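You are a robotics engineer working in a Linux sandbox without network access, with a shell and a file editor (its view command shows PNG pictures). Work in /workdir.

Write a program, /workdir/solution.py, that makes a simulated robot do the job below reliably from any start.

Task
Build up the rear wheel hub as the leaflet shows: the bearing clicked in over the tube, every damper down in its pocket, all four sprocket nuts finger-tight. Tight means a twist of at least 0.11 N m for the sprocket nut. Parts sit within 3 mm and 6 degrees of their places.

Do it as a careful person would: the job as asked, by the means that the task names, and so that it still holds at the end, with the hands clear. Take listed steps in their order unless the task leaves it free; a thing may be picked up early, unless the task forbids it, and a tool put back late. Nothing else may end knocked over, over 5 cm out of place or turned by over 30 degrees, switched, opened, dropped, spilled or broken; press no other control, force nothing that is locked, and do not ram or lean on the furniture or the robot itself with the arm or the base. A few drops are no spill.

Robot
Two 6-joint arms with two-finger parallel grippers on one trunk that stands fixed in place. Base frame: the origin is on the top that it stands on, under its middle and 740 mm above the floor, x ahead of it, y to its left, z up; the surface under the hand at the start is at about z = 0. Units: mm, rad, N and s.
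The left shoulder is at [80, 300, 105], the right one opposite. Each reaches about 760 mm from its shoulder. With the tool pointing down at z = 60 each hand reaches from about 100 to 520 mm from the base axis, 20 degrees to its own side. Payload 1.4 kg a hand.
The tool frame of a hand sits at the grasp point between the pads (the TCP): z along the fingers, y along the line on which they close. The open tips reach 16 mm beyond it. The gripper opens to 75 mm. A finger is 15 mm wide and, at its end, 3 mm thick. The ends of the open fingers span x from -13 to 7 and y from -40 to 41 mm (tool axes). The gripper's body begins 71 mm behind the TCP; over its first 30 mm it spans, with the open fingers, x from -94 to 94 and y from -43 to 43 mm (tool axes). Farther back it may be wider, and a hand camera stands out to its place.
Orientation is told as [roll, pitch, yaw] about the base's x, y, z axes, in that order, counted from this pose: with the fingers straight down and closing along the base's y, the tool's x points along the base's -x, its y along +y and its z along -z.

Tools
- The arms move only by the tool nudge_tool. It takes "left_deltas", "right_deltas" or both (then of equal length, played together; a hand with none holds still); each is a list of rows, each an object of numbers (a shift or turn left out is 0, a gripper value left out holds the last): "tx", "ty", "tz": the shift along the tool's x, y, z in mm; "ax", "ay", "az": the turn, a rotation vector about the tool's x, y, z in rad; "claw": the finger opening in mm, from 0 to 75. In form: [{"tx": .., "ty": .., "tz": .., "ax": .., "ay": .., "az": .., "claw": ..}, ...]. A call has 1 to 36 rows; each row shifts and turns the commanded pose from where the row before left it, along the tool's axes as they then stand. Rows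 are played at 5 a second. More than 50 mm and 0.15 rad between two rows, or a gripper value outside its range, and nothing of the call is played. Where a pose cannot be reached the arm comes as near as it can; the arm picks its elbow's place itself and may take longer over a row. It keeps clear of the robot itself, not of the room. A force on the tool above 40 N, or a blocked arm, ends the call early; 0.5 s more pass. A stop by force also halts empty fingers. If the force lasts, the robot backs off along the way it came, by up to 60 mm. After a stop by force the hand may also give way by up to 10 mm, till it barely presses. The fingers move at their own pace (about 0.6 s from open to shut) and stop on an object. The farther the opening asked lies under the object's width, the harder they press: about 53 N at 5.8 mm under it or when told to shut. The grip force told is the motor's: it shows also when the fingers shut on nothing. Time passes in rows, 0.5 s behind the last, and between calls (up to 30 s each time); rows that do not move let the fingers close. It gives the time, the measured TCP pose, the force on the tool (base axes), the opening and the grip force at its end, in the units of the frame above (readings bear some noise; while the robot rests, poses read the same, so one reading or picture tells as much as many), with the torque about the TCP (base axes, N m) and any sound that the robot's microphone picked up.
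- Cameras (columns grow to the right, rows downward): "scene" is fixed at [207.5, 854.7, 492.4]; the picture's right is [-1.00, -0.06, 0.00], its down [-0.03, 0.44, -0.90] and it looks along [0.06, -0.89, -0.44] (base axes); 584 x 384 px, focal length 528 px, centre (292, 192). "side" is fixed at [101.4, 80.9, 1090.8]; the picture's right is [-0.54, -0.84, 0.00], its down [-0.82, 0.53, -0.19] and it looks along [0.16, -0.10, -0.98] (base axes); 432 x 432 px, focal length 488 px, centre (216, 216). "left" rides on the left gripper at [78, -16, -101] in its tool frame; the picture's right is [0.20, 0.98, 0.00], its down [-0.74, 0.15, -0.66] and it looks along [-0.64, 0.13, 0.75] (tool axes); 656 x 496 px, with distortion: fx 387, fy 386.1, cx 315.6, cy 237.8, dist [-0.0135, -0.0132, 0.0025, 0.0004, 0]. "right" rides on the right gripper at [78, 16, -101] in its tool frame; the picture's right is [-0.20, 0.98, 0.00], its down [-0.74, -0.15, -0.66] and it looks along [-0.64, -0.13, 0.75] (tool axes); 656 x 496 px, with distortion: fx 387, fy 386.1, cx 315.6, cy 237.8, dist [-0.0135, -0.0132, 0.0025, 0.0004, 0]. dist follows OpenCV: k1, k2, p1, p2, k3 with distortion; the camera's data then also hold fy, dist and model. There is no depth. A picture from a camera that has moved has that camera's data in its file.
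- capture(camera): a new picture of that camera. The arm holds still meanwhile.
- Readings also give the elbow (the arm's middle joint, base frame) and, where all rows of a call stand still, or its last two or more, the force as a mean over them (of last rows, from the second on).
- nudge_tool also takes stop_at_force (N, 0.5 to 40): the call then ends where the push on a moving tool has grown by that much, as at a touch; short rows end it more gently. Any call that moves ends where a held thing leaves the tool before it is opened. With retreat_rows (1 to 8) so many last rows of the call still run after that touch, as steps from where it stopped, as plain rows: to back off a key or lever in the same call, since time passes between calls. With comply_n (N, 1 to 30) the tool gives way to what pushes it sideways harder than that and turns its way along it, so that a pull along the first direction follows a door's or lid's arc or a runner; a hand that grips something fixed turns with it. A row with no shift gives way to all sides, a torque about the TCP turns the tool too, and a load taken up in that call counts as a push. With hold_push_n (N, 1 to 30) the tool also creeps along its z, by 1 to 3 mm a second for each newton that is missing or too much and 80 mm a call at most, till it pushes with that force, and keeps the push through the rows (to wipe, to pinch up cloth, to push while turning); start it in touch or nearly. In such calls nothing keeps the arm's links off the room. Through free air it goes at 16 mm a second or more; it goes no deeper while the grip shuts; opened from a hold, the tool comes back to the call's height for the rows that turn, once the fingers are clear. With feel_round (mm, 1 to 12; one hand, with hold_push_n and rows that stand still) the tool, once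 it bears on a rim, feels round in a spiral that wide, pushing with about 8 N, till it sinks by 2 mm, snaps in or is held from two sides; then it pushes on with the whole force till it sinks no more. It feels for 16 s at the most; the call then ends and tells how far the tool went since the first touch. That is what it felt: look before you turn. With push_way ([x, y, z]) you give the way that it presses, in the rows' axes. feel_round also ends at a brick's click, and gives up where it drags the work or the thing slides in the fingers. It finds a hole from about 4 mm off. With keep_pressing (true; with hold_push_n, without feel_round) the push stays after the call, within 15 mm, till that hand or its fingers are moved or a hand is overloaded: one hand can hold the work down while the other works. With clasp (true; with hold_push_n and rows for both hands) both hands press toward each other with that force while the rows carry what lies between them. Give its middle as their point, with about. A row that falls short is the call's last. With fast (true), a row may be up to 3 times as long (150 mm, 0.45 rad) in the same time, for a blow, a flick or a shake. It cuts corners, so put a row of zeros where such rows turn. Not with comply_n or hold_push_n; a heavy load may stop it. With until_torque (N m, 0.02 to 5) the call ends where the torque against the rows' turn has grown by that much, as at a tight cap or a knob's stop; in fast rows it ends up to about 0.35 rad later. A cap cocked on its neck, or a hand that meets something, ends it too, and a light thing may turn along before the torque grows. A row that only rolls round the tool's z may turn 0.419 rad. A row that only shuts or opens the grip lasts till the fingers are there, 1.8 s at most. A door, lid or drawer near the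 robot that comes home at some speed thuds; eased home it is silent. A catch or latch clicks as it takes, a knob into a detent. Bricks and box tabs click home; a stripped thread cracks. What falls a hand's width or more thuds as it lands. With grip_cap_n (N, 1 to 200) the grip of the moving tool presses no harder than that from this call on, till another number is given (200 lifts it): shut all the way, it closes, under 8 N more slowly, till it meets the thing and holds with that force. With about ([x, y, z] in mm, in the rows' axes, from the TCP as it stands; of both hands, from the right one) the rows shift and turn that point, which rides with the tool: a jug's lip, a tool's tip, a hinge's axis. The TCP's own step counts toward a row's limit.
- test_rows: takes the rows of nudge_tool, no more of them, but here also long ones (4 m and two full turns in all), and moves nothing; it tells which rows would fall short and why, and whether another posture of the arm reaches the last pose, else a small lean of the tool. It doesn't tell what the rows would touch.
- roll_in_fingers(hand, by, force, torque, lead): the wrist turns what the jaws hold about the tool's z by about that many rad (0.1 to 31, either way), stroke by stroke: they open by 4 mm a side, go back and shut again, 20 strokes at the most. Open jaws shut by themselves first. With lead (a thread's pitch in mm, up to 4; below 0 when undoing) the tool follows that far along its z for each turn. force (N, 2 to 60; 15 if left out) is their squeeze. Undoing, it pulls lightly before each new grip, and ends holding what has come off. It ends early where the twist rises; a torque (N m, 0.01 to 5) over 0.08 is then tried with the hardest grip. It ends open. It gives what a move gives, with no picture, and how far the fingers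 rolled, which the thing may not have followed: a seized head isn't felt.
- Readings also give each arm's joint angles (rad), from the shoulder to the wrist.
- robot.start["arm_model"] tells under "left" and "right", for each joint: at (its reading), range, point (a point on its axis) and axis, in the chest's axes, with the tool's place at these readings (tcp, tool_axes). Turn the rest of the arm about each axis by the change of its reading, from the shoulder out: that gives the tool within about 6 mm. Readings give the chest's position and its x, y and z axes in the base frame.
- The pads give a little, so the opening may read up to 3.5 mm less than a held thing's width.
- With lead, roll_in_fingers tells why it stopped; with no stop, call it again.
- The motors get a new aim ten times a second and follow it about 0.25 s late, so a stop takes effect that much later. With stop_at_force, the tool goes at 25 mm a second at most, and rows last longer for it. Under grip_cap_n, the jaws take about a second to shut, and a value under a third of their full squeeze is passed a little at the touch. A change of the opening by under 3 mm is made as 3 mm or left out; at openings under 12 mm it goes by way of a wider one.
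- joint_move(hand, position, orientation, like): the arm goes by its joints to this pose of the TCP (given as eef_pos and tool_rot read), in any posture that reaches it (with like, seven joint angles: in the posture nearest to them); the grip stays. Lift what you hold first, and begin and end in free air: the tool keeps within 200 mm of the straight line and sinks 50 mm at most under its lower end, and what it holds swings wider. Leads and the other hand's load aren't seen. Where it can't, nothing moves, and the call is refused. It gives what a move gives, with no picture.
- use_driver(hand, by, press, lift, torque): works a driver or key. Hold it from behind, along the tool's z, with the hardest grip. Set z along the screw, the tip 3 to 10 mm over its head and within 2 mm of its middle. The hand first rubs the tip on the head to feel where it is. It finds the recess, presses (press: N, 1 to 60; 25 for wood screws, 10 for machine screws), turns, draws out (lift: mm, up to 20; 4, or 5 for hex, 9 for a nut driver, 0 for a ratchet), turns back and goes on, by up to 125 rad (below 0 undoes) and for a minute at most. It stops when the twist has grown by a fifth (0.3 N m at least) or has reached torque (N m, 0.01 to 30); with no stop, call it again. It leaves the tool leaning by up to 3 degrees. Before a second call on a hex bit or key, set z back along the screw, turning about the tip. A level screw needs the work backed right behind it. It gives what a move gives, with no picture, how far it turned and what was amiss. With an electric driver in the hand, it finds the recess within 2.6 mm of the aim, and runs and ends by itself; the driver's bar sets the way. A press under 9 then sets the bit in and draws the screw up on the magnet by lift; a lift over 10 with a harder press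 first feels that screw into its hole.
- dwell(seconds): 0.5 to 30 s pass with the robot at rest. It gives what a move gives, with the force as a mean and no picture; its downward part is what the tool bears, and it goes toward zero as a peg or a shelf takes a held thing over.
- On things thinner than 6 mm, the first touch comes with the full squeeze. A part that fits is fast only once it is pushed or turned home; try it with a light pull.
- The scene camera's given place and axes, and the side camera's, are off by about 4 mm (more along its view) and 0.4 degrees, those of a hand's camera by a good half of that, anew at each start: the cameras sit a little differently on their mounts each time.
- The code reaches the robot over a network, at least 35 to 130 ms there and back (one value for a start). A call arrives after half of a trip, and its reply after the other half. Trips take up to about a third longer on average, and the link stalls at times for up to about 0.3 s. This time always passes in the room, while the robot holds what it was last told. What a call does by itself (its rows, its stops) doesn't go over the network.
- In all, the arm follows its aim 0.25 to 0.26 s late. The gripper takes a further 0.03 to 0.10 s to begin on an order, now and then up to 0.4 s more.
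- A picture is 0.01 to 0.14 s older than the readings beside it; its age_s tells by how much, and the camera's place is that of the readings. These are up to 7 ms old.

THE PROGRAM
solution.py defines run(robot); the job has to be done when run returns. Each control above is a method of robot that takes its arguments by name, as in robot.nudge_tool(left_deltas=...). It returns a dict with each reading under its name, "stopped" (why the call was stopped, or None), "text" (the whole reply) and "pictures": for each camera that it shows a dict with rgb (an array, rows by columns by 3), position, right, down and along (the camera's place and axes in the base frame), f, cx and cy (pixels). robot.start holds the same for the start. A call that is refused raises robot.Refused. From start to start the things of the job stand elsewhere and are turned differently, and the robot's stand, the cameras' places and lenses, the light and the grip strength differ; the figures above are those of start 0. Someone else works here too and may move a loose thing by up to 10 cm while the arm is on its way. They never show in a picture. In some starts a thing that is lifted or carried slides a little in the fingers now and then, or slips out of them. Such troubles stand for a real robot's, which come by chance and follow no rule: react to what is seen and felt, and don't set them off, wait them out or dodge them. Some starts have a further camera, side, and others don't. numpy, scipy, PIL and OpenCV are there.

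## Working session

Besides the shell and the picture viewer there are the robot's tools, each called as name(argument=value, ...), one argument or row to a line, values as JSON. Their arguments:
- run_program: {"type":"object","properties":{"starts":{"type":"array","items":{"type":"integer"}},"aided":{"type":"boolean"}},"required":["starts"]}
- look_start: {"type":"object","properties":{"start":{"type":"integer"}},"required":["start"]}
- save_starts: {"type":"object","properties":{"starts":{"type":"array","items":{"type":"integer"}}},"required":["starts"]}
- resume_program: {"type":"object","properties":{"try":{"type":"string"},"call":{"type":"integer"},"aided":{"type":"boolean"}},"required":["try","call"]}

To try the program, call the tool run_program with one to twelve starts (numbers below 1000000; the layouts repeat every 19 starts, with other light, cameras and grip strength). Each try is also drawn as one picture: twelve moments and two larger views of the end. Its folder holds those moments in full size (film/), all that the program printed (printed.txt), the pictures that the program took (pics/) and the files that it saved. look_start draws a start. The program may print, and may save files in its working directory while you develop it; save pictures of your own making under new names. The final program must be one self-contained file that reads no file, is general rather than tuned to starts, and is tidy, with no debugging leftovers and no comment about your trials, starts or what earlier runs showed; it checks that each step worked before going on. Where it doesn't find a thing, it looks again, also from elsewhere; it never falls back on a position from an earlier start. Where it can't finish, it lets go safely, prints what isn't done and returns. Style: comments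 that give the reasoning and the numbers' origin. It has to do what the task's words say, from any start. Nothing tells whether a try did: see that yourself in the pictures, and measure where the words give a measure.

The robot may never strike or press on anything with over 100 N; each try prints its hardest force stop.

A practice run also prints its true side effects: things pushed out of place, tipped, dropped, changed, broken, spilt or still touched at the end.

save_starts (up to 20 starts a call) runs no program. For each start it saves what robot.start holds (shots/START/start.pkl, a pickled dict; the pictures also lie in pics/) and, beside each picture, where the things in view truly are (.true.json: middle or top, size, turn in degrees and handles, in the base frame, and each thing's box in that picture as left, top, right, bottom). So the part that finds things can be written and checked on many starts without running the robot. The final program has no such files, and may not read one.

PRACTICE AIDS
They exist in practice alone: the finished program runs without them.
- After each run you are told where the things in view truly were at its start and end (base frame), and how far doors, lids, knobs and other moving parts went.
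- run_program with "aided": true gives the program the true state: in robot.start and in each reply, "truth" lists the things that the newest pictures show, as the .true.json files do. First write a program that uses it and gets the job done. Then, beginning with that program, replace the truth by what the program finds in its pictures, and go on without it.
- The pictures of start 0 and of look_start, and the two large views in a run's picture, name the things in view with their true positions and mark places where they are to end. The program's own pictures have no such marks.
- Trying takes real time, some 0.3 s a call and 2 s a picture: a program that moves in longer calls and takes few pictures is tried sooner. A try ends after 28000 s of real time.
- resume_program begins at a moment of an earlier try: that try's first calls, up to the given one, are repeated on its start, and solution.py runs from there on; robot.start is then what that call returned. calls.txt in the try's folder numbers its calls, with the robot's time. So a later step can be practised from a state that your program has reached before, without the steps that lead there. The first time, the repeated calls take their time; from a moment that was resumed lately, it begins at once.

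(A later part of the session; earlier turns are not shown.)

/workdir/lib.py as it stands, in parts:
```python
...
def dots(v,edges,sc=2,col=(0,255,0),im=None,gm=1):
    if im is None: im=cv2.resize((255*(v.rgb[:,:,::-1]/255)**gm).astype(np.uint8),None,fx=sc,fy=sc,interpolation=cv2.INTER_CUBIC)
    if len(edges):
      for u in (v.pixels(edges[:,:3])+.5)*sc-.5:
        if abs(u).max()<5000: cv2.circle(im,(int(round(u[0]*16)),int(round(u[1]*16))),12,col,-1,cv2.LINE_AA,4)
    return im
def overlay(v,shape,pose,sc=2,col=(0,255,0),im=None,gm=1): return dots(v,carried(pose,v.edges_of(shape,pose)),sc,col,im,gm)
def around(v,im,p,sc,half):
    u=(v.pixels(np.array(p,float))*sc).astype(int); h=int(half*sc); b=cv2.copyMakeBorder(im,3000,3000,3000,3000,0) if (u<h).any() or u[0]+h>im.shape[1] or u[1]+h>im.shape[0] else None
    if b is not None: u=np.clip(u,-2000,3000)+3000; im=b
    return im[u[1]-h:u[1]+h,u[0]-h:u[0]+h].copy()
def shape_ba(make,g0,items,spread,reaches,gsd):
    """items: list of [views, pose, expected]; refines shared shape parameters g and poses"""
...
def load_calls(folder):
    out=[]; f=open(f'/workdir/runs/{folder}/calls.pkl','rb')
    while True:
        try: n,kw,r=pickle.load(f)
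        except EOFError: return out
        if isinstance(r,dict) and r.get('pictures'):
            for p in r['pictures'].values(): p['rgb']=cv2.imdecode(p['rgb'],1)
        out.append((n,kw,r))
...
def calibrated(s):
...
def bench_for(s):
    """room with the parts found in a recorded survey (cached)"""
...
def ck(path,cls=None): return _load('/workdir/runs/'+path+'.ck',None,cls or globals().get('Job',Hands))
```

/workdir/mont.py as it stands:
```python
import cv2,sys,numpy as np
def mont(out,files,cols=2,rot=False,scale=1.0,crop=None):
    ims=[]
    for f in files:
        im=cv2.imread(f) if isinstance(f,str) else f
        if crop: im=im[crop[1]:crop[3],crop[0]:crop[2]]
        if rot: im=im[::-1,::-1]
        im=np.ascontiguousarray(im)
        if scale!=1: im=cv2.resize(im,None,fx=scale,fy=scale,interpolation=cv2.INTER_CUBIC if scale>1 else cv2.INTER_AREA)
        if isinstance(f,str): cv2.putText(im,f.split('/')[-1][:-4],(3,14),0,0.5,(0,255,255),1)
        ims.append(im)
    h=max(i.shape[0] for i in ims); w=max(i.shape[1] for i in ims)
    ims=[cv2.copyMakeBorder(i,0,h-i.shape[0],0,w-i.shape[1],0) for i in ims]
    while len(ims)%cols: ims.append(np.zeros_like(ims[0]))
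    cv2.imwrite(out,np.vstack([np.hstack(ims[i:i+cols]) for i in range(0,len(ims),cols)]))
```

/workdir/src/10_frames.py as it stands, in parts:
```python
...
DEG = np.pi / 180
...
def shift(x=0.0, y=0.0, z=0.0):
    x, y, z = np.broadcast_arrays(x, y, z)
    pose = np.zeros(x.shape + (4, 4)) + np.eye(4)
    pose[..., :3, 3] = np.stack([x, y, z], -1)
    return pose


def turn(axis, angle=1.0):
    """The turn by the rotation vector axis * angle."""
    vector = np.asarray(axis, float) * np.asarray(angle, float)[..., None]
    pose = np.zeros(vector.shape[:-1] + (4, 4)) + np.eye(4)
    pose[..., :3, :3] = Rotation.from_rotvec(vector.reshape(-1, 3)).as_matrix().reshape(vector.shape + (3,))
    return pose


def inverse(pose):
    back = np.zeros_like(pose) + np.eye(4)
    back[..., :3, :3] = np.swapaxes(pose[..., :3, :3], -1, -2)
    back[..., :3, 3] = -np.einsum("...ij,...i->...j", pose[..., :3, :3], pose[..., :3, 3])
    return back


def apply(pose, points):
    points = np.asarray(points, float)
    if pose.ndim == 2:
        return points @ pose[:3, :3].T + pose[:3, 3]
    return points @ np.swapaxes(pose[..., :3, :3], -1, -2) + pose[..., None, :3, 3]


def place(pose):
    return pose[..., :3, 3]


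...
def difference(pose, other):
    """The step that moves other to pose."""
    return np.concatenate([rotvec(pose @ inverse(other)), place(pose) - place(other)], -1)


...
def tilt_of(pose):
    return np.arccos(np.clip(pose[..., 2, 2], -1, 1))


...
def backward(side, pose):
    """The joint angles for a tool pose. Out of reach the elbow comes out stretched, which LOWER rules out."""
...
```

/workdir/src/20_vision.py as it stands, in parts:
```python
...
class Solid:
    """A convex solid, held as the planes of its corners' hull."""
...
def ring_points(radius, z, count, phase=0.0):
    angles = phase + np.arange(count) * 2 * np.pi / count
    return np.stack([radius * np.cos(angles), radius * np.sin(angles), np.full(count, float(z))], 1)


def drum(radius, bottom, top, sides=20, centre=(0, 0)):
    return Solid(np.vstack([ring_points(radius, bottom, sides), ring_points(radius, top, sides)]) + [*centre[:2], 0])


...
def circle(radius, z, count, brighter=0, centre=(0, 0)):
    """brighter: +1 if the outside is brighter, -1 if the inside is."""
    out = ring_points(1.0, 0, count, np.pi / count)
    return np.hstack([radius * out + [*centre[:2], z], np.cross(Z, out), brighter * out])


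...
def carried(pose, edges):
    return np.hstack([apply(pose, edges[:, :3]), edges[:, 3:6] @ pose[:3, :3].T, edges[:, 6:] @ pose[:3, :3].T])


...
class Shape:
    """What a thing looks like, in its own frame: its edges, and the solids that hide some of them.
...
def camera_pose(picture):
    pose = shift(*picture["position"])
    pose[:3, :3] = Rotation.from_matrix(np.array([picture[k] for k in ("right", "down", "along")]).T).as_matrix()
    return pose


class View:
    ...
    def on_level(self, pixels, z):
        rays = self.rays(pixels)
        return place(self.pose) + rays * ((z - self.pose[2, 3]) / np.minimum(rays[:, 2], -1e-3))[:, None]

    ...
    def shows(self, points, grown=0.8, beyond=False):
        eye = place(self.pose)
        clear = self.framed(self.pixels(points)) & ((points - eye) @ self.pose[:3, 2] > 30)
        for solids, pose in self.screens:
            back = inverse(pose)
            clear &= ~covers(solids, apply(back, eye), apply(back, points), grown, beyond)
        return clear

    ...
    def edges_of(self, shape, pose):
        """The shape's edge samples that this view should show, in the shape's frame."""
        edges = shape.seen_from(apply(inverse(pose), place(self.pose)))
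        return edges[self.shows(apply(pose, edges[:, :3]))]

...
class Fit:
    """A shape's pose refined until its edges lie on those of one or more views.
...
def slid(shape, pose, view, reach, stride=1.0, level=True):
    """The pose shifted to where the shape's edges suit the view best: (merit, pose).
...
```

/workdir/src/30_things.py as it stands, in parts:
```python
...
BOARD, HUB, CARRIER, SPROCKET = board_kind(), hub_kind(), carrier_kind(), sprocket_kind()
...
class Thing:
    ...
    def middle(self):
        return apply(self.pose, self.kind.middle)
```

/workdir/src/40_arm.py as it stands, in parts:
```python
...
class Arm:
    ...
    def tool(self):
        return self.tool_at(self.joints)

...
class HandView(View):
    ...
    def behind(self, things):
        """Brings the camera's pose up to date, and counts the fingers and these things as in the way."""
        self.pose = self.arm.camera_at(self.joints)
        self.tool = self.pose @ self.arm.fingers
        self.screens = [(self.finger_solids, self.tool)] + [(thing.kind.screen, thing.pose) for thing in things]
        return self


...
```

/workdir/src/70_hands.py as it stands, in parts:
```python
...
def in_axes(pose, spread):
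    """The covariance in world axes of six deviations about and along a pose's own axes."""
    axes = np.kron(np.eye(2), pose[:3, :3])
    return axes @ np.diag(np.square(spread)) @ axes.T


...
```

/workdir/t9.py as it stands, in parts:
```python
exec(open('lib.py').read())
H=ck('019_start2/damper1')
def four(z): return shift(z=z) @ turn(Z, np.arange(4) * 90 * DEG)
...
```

View /workdir/v/a.png

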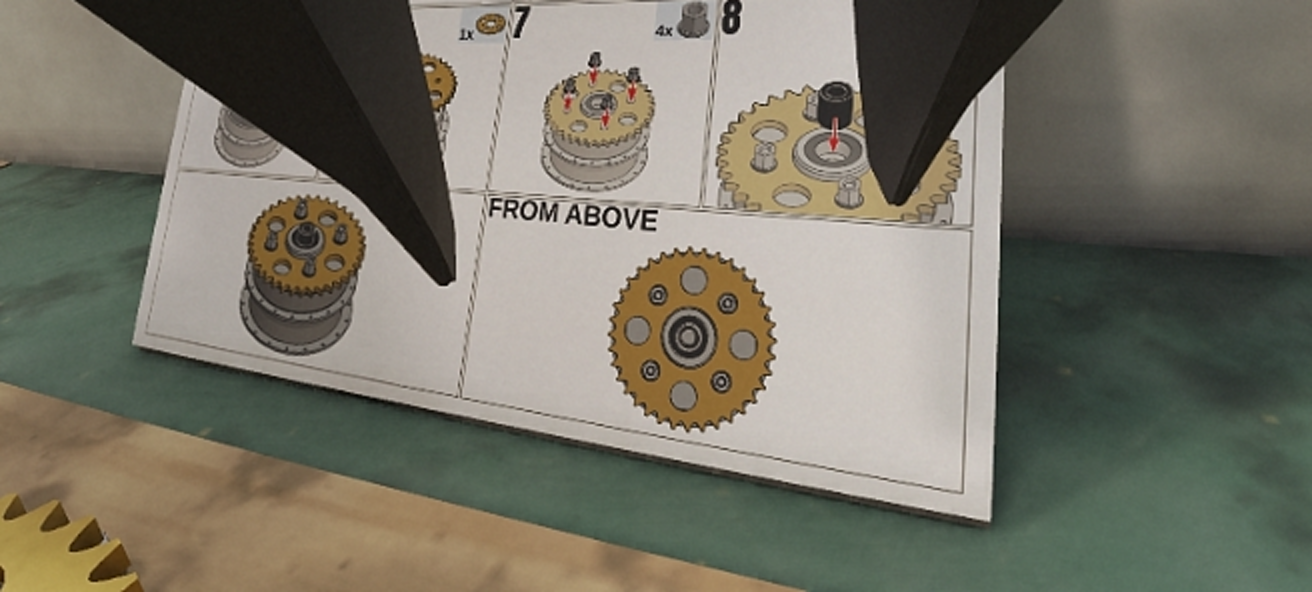

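```bash
cd /workdir
cat > t11.py <<'EOF'
from lib import *
H=ck('021_start2/sprocket_taken'); calls=load_calls('021_start2'); arm=H.arms[1]
ims=[]
for k,(n,kw,r) in enumerate(calls):
    if n=='capture' and k+285 in (307,310,312,314):
        p=r['pictures']['left']; arm.joints=backward(1,camera_pose(p)@inverse(arm.mount)); arm.opening=47.4; v=HandView(arm,p)
        best=None
        for pitch in range(-30,31,5):
            h=shift(z=13)@turn(Y,pitch*DEG)@shift(z=-13)@arm.hold
            s=slid(SPROCKET.shape,v.tool@h,v,10,1.0,level=False)[1]
            f=Fit(SPROCKET.shape,s,[v],in_axes(v.tool,[.03,.1,.05,3,1,3]),(5,4,3,2,2))
            if best is None or f.count>best.count: best=f
        print(k+285,round(best.share,2),difference(inverse(v.tool)@best.pose,arm.hold)*[57,57,57,1,1,1],tilt_of(best.pose)/DEG, apply(inverse(v.tool)@best.pose,[24.05,24.05,3]))
EOF
python3 t11.py
cat > t12.py <<'EOF'
from lib import *
ims=[]
for s in (23,26,29):
    arms,views,L,T,W=calibrated(s); hub=L[HUB]
    vs=sorted(views,key=lambda v:-len(v.behind([L[CARRIER]]).edges_of(HUB.shape,hub.pose))/np.linalg.norm(place(v.pose)-place(hub.pose)))[:2]
    for v in vs:
        im=dots(v,carried(hub.pose,np.vstack([circle(73,z,60) for z in (50,)])),3)
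        ims.append(cv2.resize(around(v,im,place(hub.pose)+[0,0,35],3,150),(600,600))[::-1,::-1])
cv2.imwrite('v/a.png',np.vstack([np.hstack(ims[:3]),np.hstack(ims[3:])]))
EOF
python3 t12.py
```

```text
307 0.88 [ 0.35  4.05 -0.1  -0.64  0.71  3.49] 5.409627498570994 [-0.71  0.21 14.71]
310 0.88 [ 0.36  4.11 -0.13 -0.64  0.7   3.63] 1.6150936170519723 [-0.72  0.19 14.81]
312 0.92 [ 0.52  3.96 -0.02 -0.54  0.68  3.39] 2.187990915107316 [-0.59  0.25 14.66]
314 0.9 [ 0.43  3.3  -0.07 -0.62  0.68  3.13] 0.43035521238184316 [-0.58  0.21 14.78]
```

View /workdir/v/a.png

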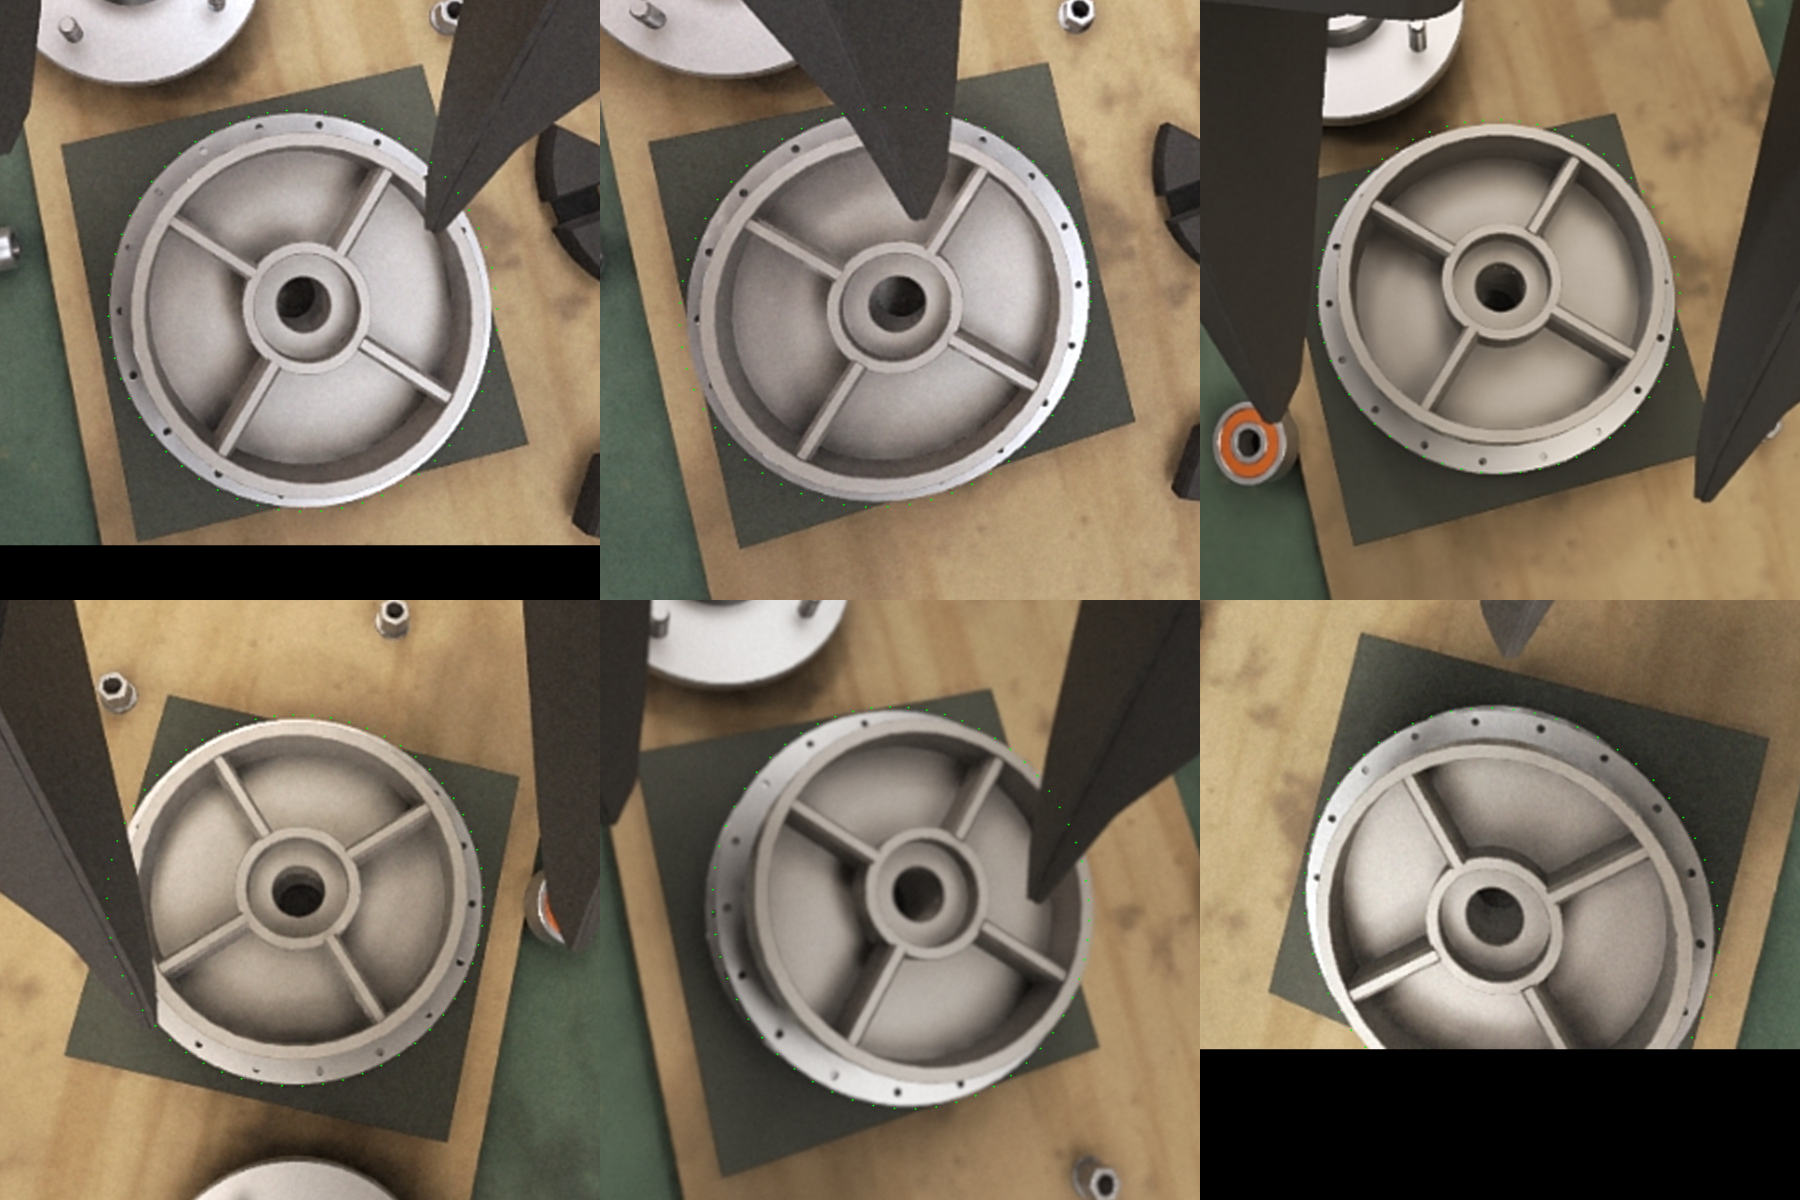

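```bash
cd /workdir && cat > t12.py <<'EOF'
from lib import *
items=[]
for s in (23,26,29,35,24):
    arms,views,L,T,W=calibrated(s); hub=L[HUB]
    for v in views:
        v.behind([L[CARRIER],L[SPROCKET]])
        if len(v.edges_of(HUB.shape,hub.pose))>150:
            f=Fit(HUB.shape,hub.pose,[v],[.02]*3+[5]*3); items.append([[v],f.pose,f.pose])
calls=load_calls('019_start2'); H=ck('019_start2/damper1')
print(len(items))
def make(g,v):
    return Shape([HUB.shape.edges,circle(g[0],g[1],64),circle(g[0],g[2],64)],[drum(g[0]-.3,g[2],g[1],48),drum(61.8,g[1],69.5,48)] and [drum(g[0]-.3,g[2],g[1],48),Solid(np.vstack([ring_points(61.5,g[1],32),ring_points(61.5,55,32)]))])
g=shape_ba(make,[72,49,45],items,[.02]*3+[5]*3,(4,3,2,2,1.5,1.5),[3,3,3])
ims=[]
for it in sorted(items,key=lambda it:tilt_of(it[0][0].pose)*0+np.linalg.norm((place(it[0][0].pose)-place(it[1]))[:2]))[-6:]:
    v=it[0][0]; im=overlay(v,make(g,v),it[1],4)
    ims.append(cv2.resize(around(v,im,place(it[1])+[0,0,35],4,120),(600,600))[::-1,::-1])
cv2.imwrite('v/a.png',np.vstack([np.hstack(ims[:3]),np.hstack(ims[3:])]))
EOF
python3 t12.py
```

```text
15
share 0.84 0.78 [72.32 47.19 47.18]
```

View /workdir/v/a.png

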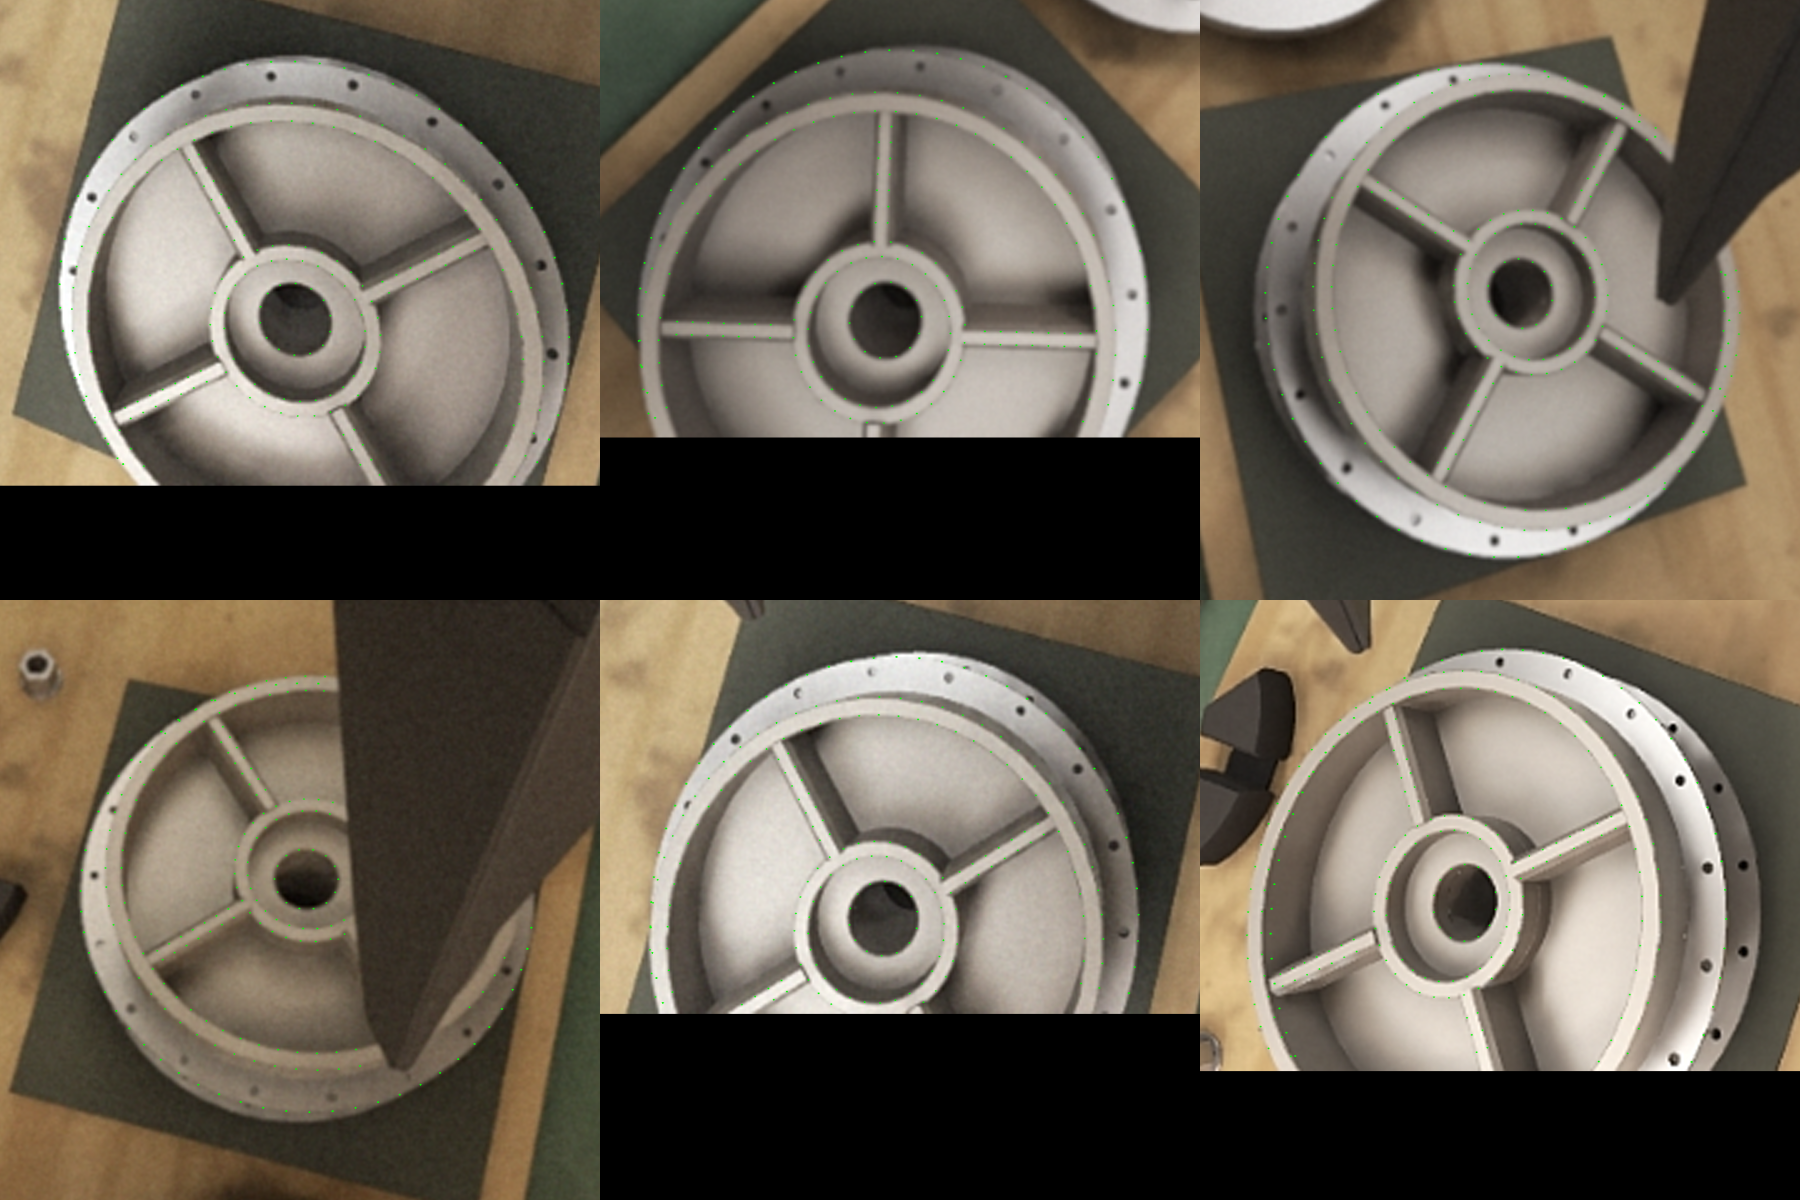

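```bash
cd /workdir && cat t5.py; cat > t13.py <<'EOF'
from lib import *
import lib
lib.note=lambda *a:None
for s in (23,34,37):
    arms,room,L,parts=bench_for(s); arms,views,L,T,W=calibrated(s)
    for n,p,t in T:
        if not any(q.kind.name==n and np.linalg.norm((q.middle-p)[:2])<12 for q in parts):
            print(s,n,p.round(),t.get('tilt'),'hub',place(L[HUB].pose).round(),'car',place(L[CARRIER].pose).round(),'shown in',[(k,round(np.linalg.norm(place(v.pose)-p))) for k,v in enumerate(views) if v.shows(p[None])[0]])
    print('false',[(q.kind.name,q.middle.round()) for q in parts if not any(q.kind.name==n and np.linalg.norm((q.middle-p)[:2])<12 for n,p,t in T)])
for v in views: print(v.arm.name,place(v.pose).round(),v.pose[:3,2].round(2),v.on_level([[315,190]],12)[0].round())
EOF
python3 t13.py
```

```text
from lib import *
import sys
for s in sys.argv[1:]:
    arms,views,L,T,W=calibrated(s); board=L[BOARD]; t=time.time()
    known=[L[HUB],L[CARRIER],L[SPROCKET],find_leaflet(views,board),Thing(STAND,np.eye(4))]
    F=find_parts(views,board,L[HUB].pose,known,[TUBE,BEARING,COLLAR]+[DAMPER,NUT]*4)
    print('==',s,int(s)%19,len(F),round(time.time()-t),'s')
    for f in F:
        name,p,tr=min(T,key=lambda x:np.linalg.norm(x[1]-f.middle))
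        print('  ',f.kind.name,f.middle.round(),'tilt',int(tilt_of(f.pose)/DEG),'| true',name,tr['tilt'],'err %.1f'%np.linalg.norm(p-f.middle),'views',len(f.views),'s %d c %.2f'%(f.score,f.contrast),'' if name==f.kind.name and np.linalg.norm(p-f.middle)<4 else 'BAD')
23 nut [508.  36.   7.] 180 hub [317. -88.  14.] car [280.  71.  12.] shown in [(2, 491), (3, 413), (9, 466), (10, 408)]
false []
34 damper [ 261. -428.   17.] 18 hub [302. -38.  14.] car [266. 122.  12.] shown in [(0, 332), (1, 324), (5, 422)]
false []
37 damper [509.  -0.  19.] 52 hub [327.  55.  14.] car [293. 216.  12.] shown in [(2, 468), (3, 401), (9, 469), (10, 403)]
false []
right [ 290. -460.  352.] [ 0.19  0.26 -0.95] [ 356. -411.   12.]
right [ 263. -412.  345.] [ 0.12  0.26 -0.96] [ 317. -363.   12.]
right [ 197. -164.  327.] [ 0.43 -0.2  -0.88] [ 334. -195.   12.]
right [331.  66. 372.] [ 0.33 -0.01 -0.94] [445. 106.  12.]
right [281.  56. 371.] [ 0.13 -0.15 -0.98] [318.  44.  12.]
right [ 144. -173.  320.] [ 0.55 -0.52 -0.66] [ 386. -350.   12.]
right [ 271. -238.  351.] [-0.02 -0.22 -0.97] [ 293. -283.   12.]
left [299. 458. 346.] [ 0.2  -0.31 -0.93] [371. 393.  12.]
left [272. 407. 341.] [ 0.12 -0.31 -0.94] [327. 341.  12.]
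left [194. 164. 326.] [ 0.47  0.17 -0.87] [347. 183.  12.]
left [321. -66. 369.] [ 0.34 -0.02 -0.94] [ 439. -120.   12.]
left [272. -59. 370.] [ 0.15  0.11 -0.98] [315. -62.  12.]
left [142. 172. 322.] [ 0.58  0.49 -0.65] [406. 340.  12.]
left [267. 232. 352.] [ 0.02  0.21 -0.98] [300. 273.  12.]
```

```bash
cd /workdir; ls; wc -l src/*.py dev/*.py; cat build.py
```

```text
ba1.py
ba2.py
ba3.py
base0.py
base1.py
build.py
dev
ef.py
em.py
em2.py
exp_cal.py
fg.py
fg2.py
fg3.py
last.sh
lib.py
mont.py
ov.py
pics
runs
sh1.py
sh2.py
shots
solution.py
src
start0
sv.py
t1.py
t10.py
t11.py
t12.py
t13.py
t2.py
t3.py
t4.py
t5.py
t6.py
t7.py
t8.py
t9.py
tr.py
v
  135 src/10_frames.py
  271 src/20_vision.py
  185 src/30_things.py
  215 src/40_arm.py
  164 src/50_landmarks.py
  197 src/55_parts.py
   67 src/60_room.py
  159 src/65_plans.py
  208 src/70_hands.py
   14 dev/collect.py
   12 dev/e1.py
   24 dev/e2.py
   18 dev/e3.py
   32 dev/e4.py
    9 dev/e5.py
   70 dev/record.py
 1780 total
import glob,sys,re
parts=[open(f).read().rstrip('\n') for f in sorted(glob.glob('/workdir/src/[0-9]*.py'))]
s='\n\n\n'.join(parts)+'\n'
if 'final' in sys.argv:
    s=re.sub(r'(?m)^ *note\(.*\)\n','',s)
else:
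    for f in sys.argv[1:]: s+='\n\n'+open(f).read()
    s+=open('/workdir/dev/record.py').read()
open('/workdir/solution.py','w').write(s)
compile(s,'solution.py','exec')
```

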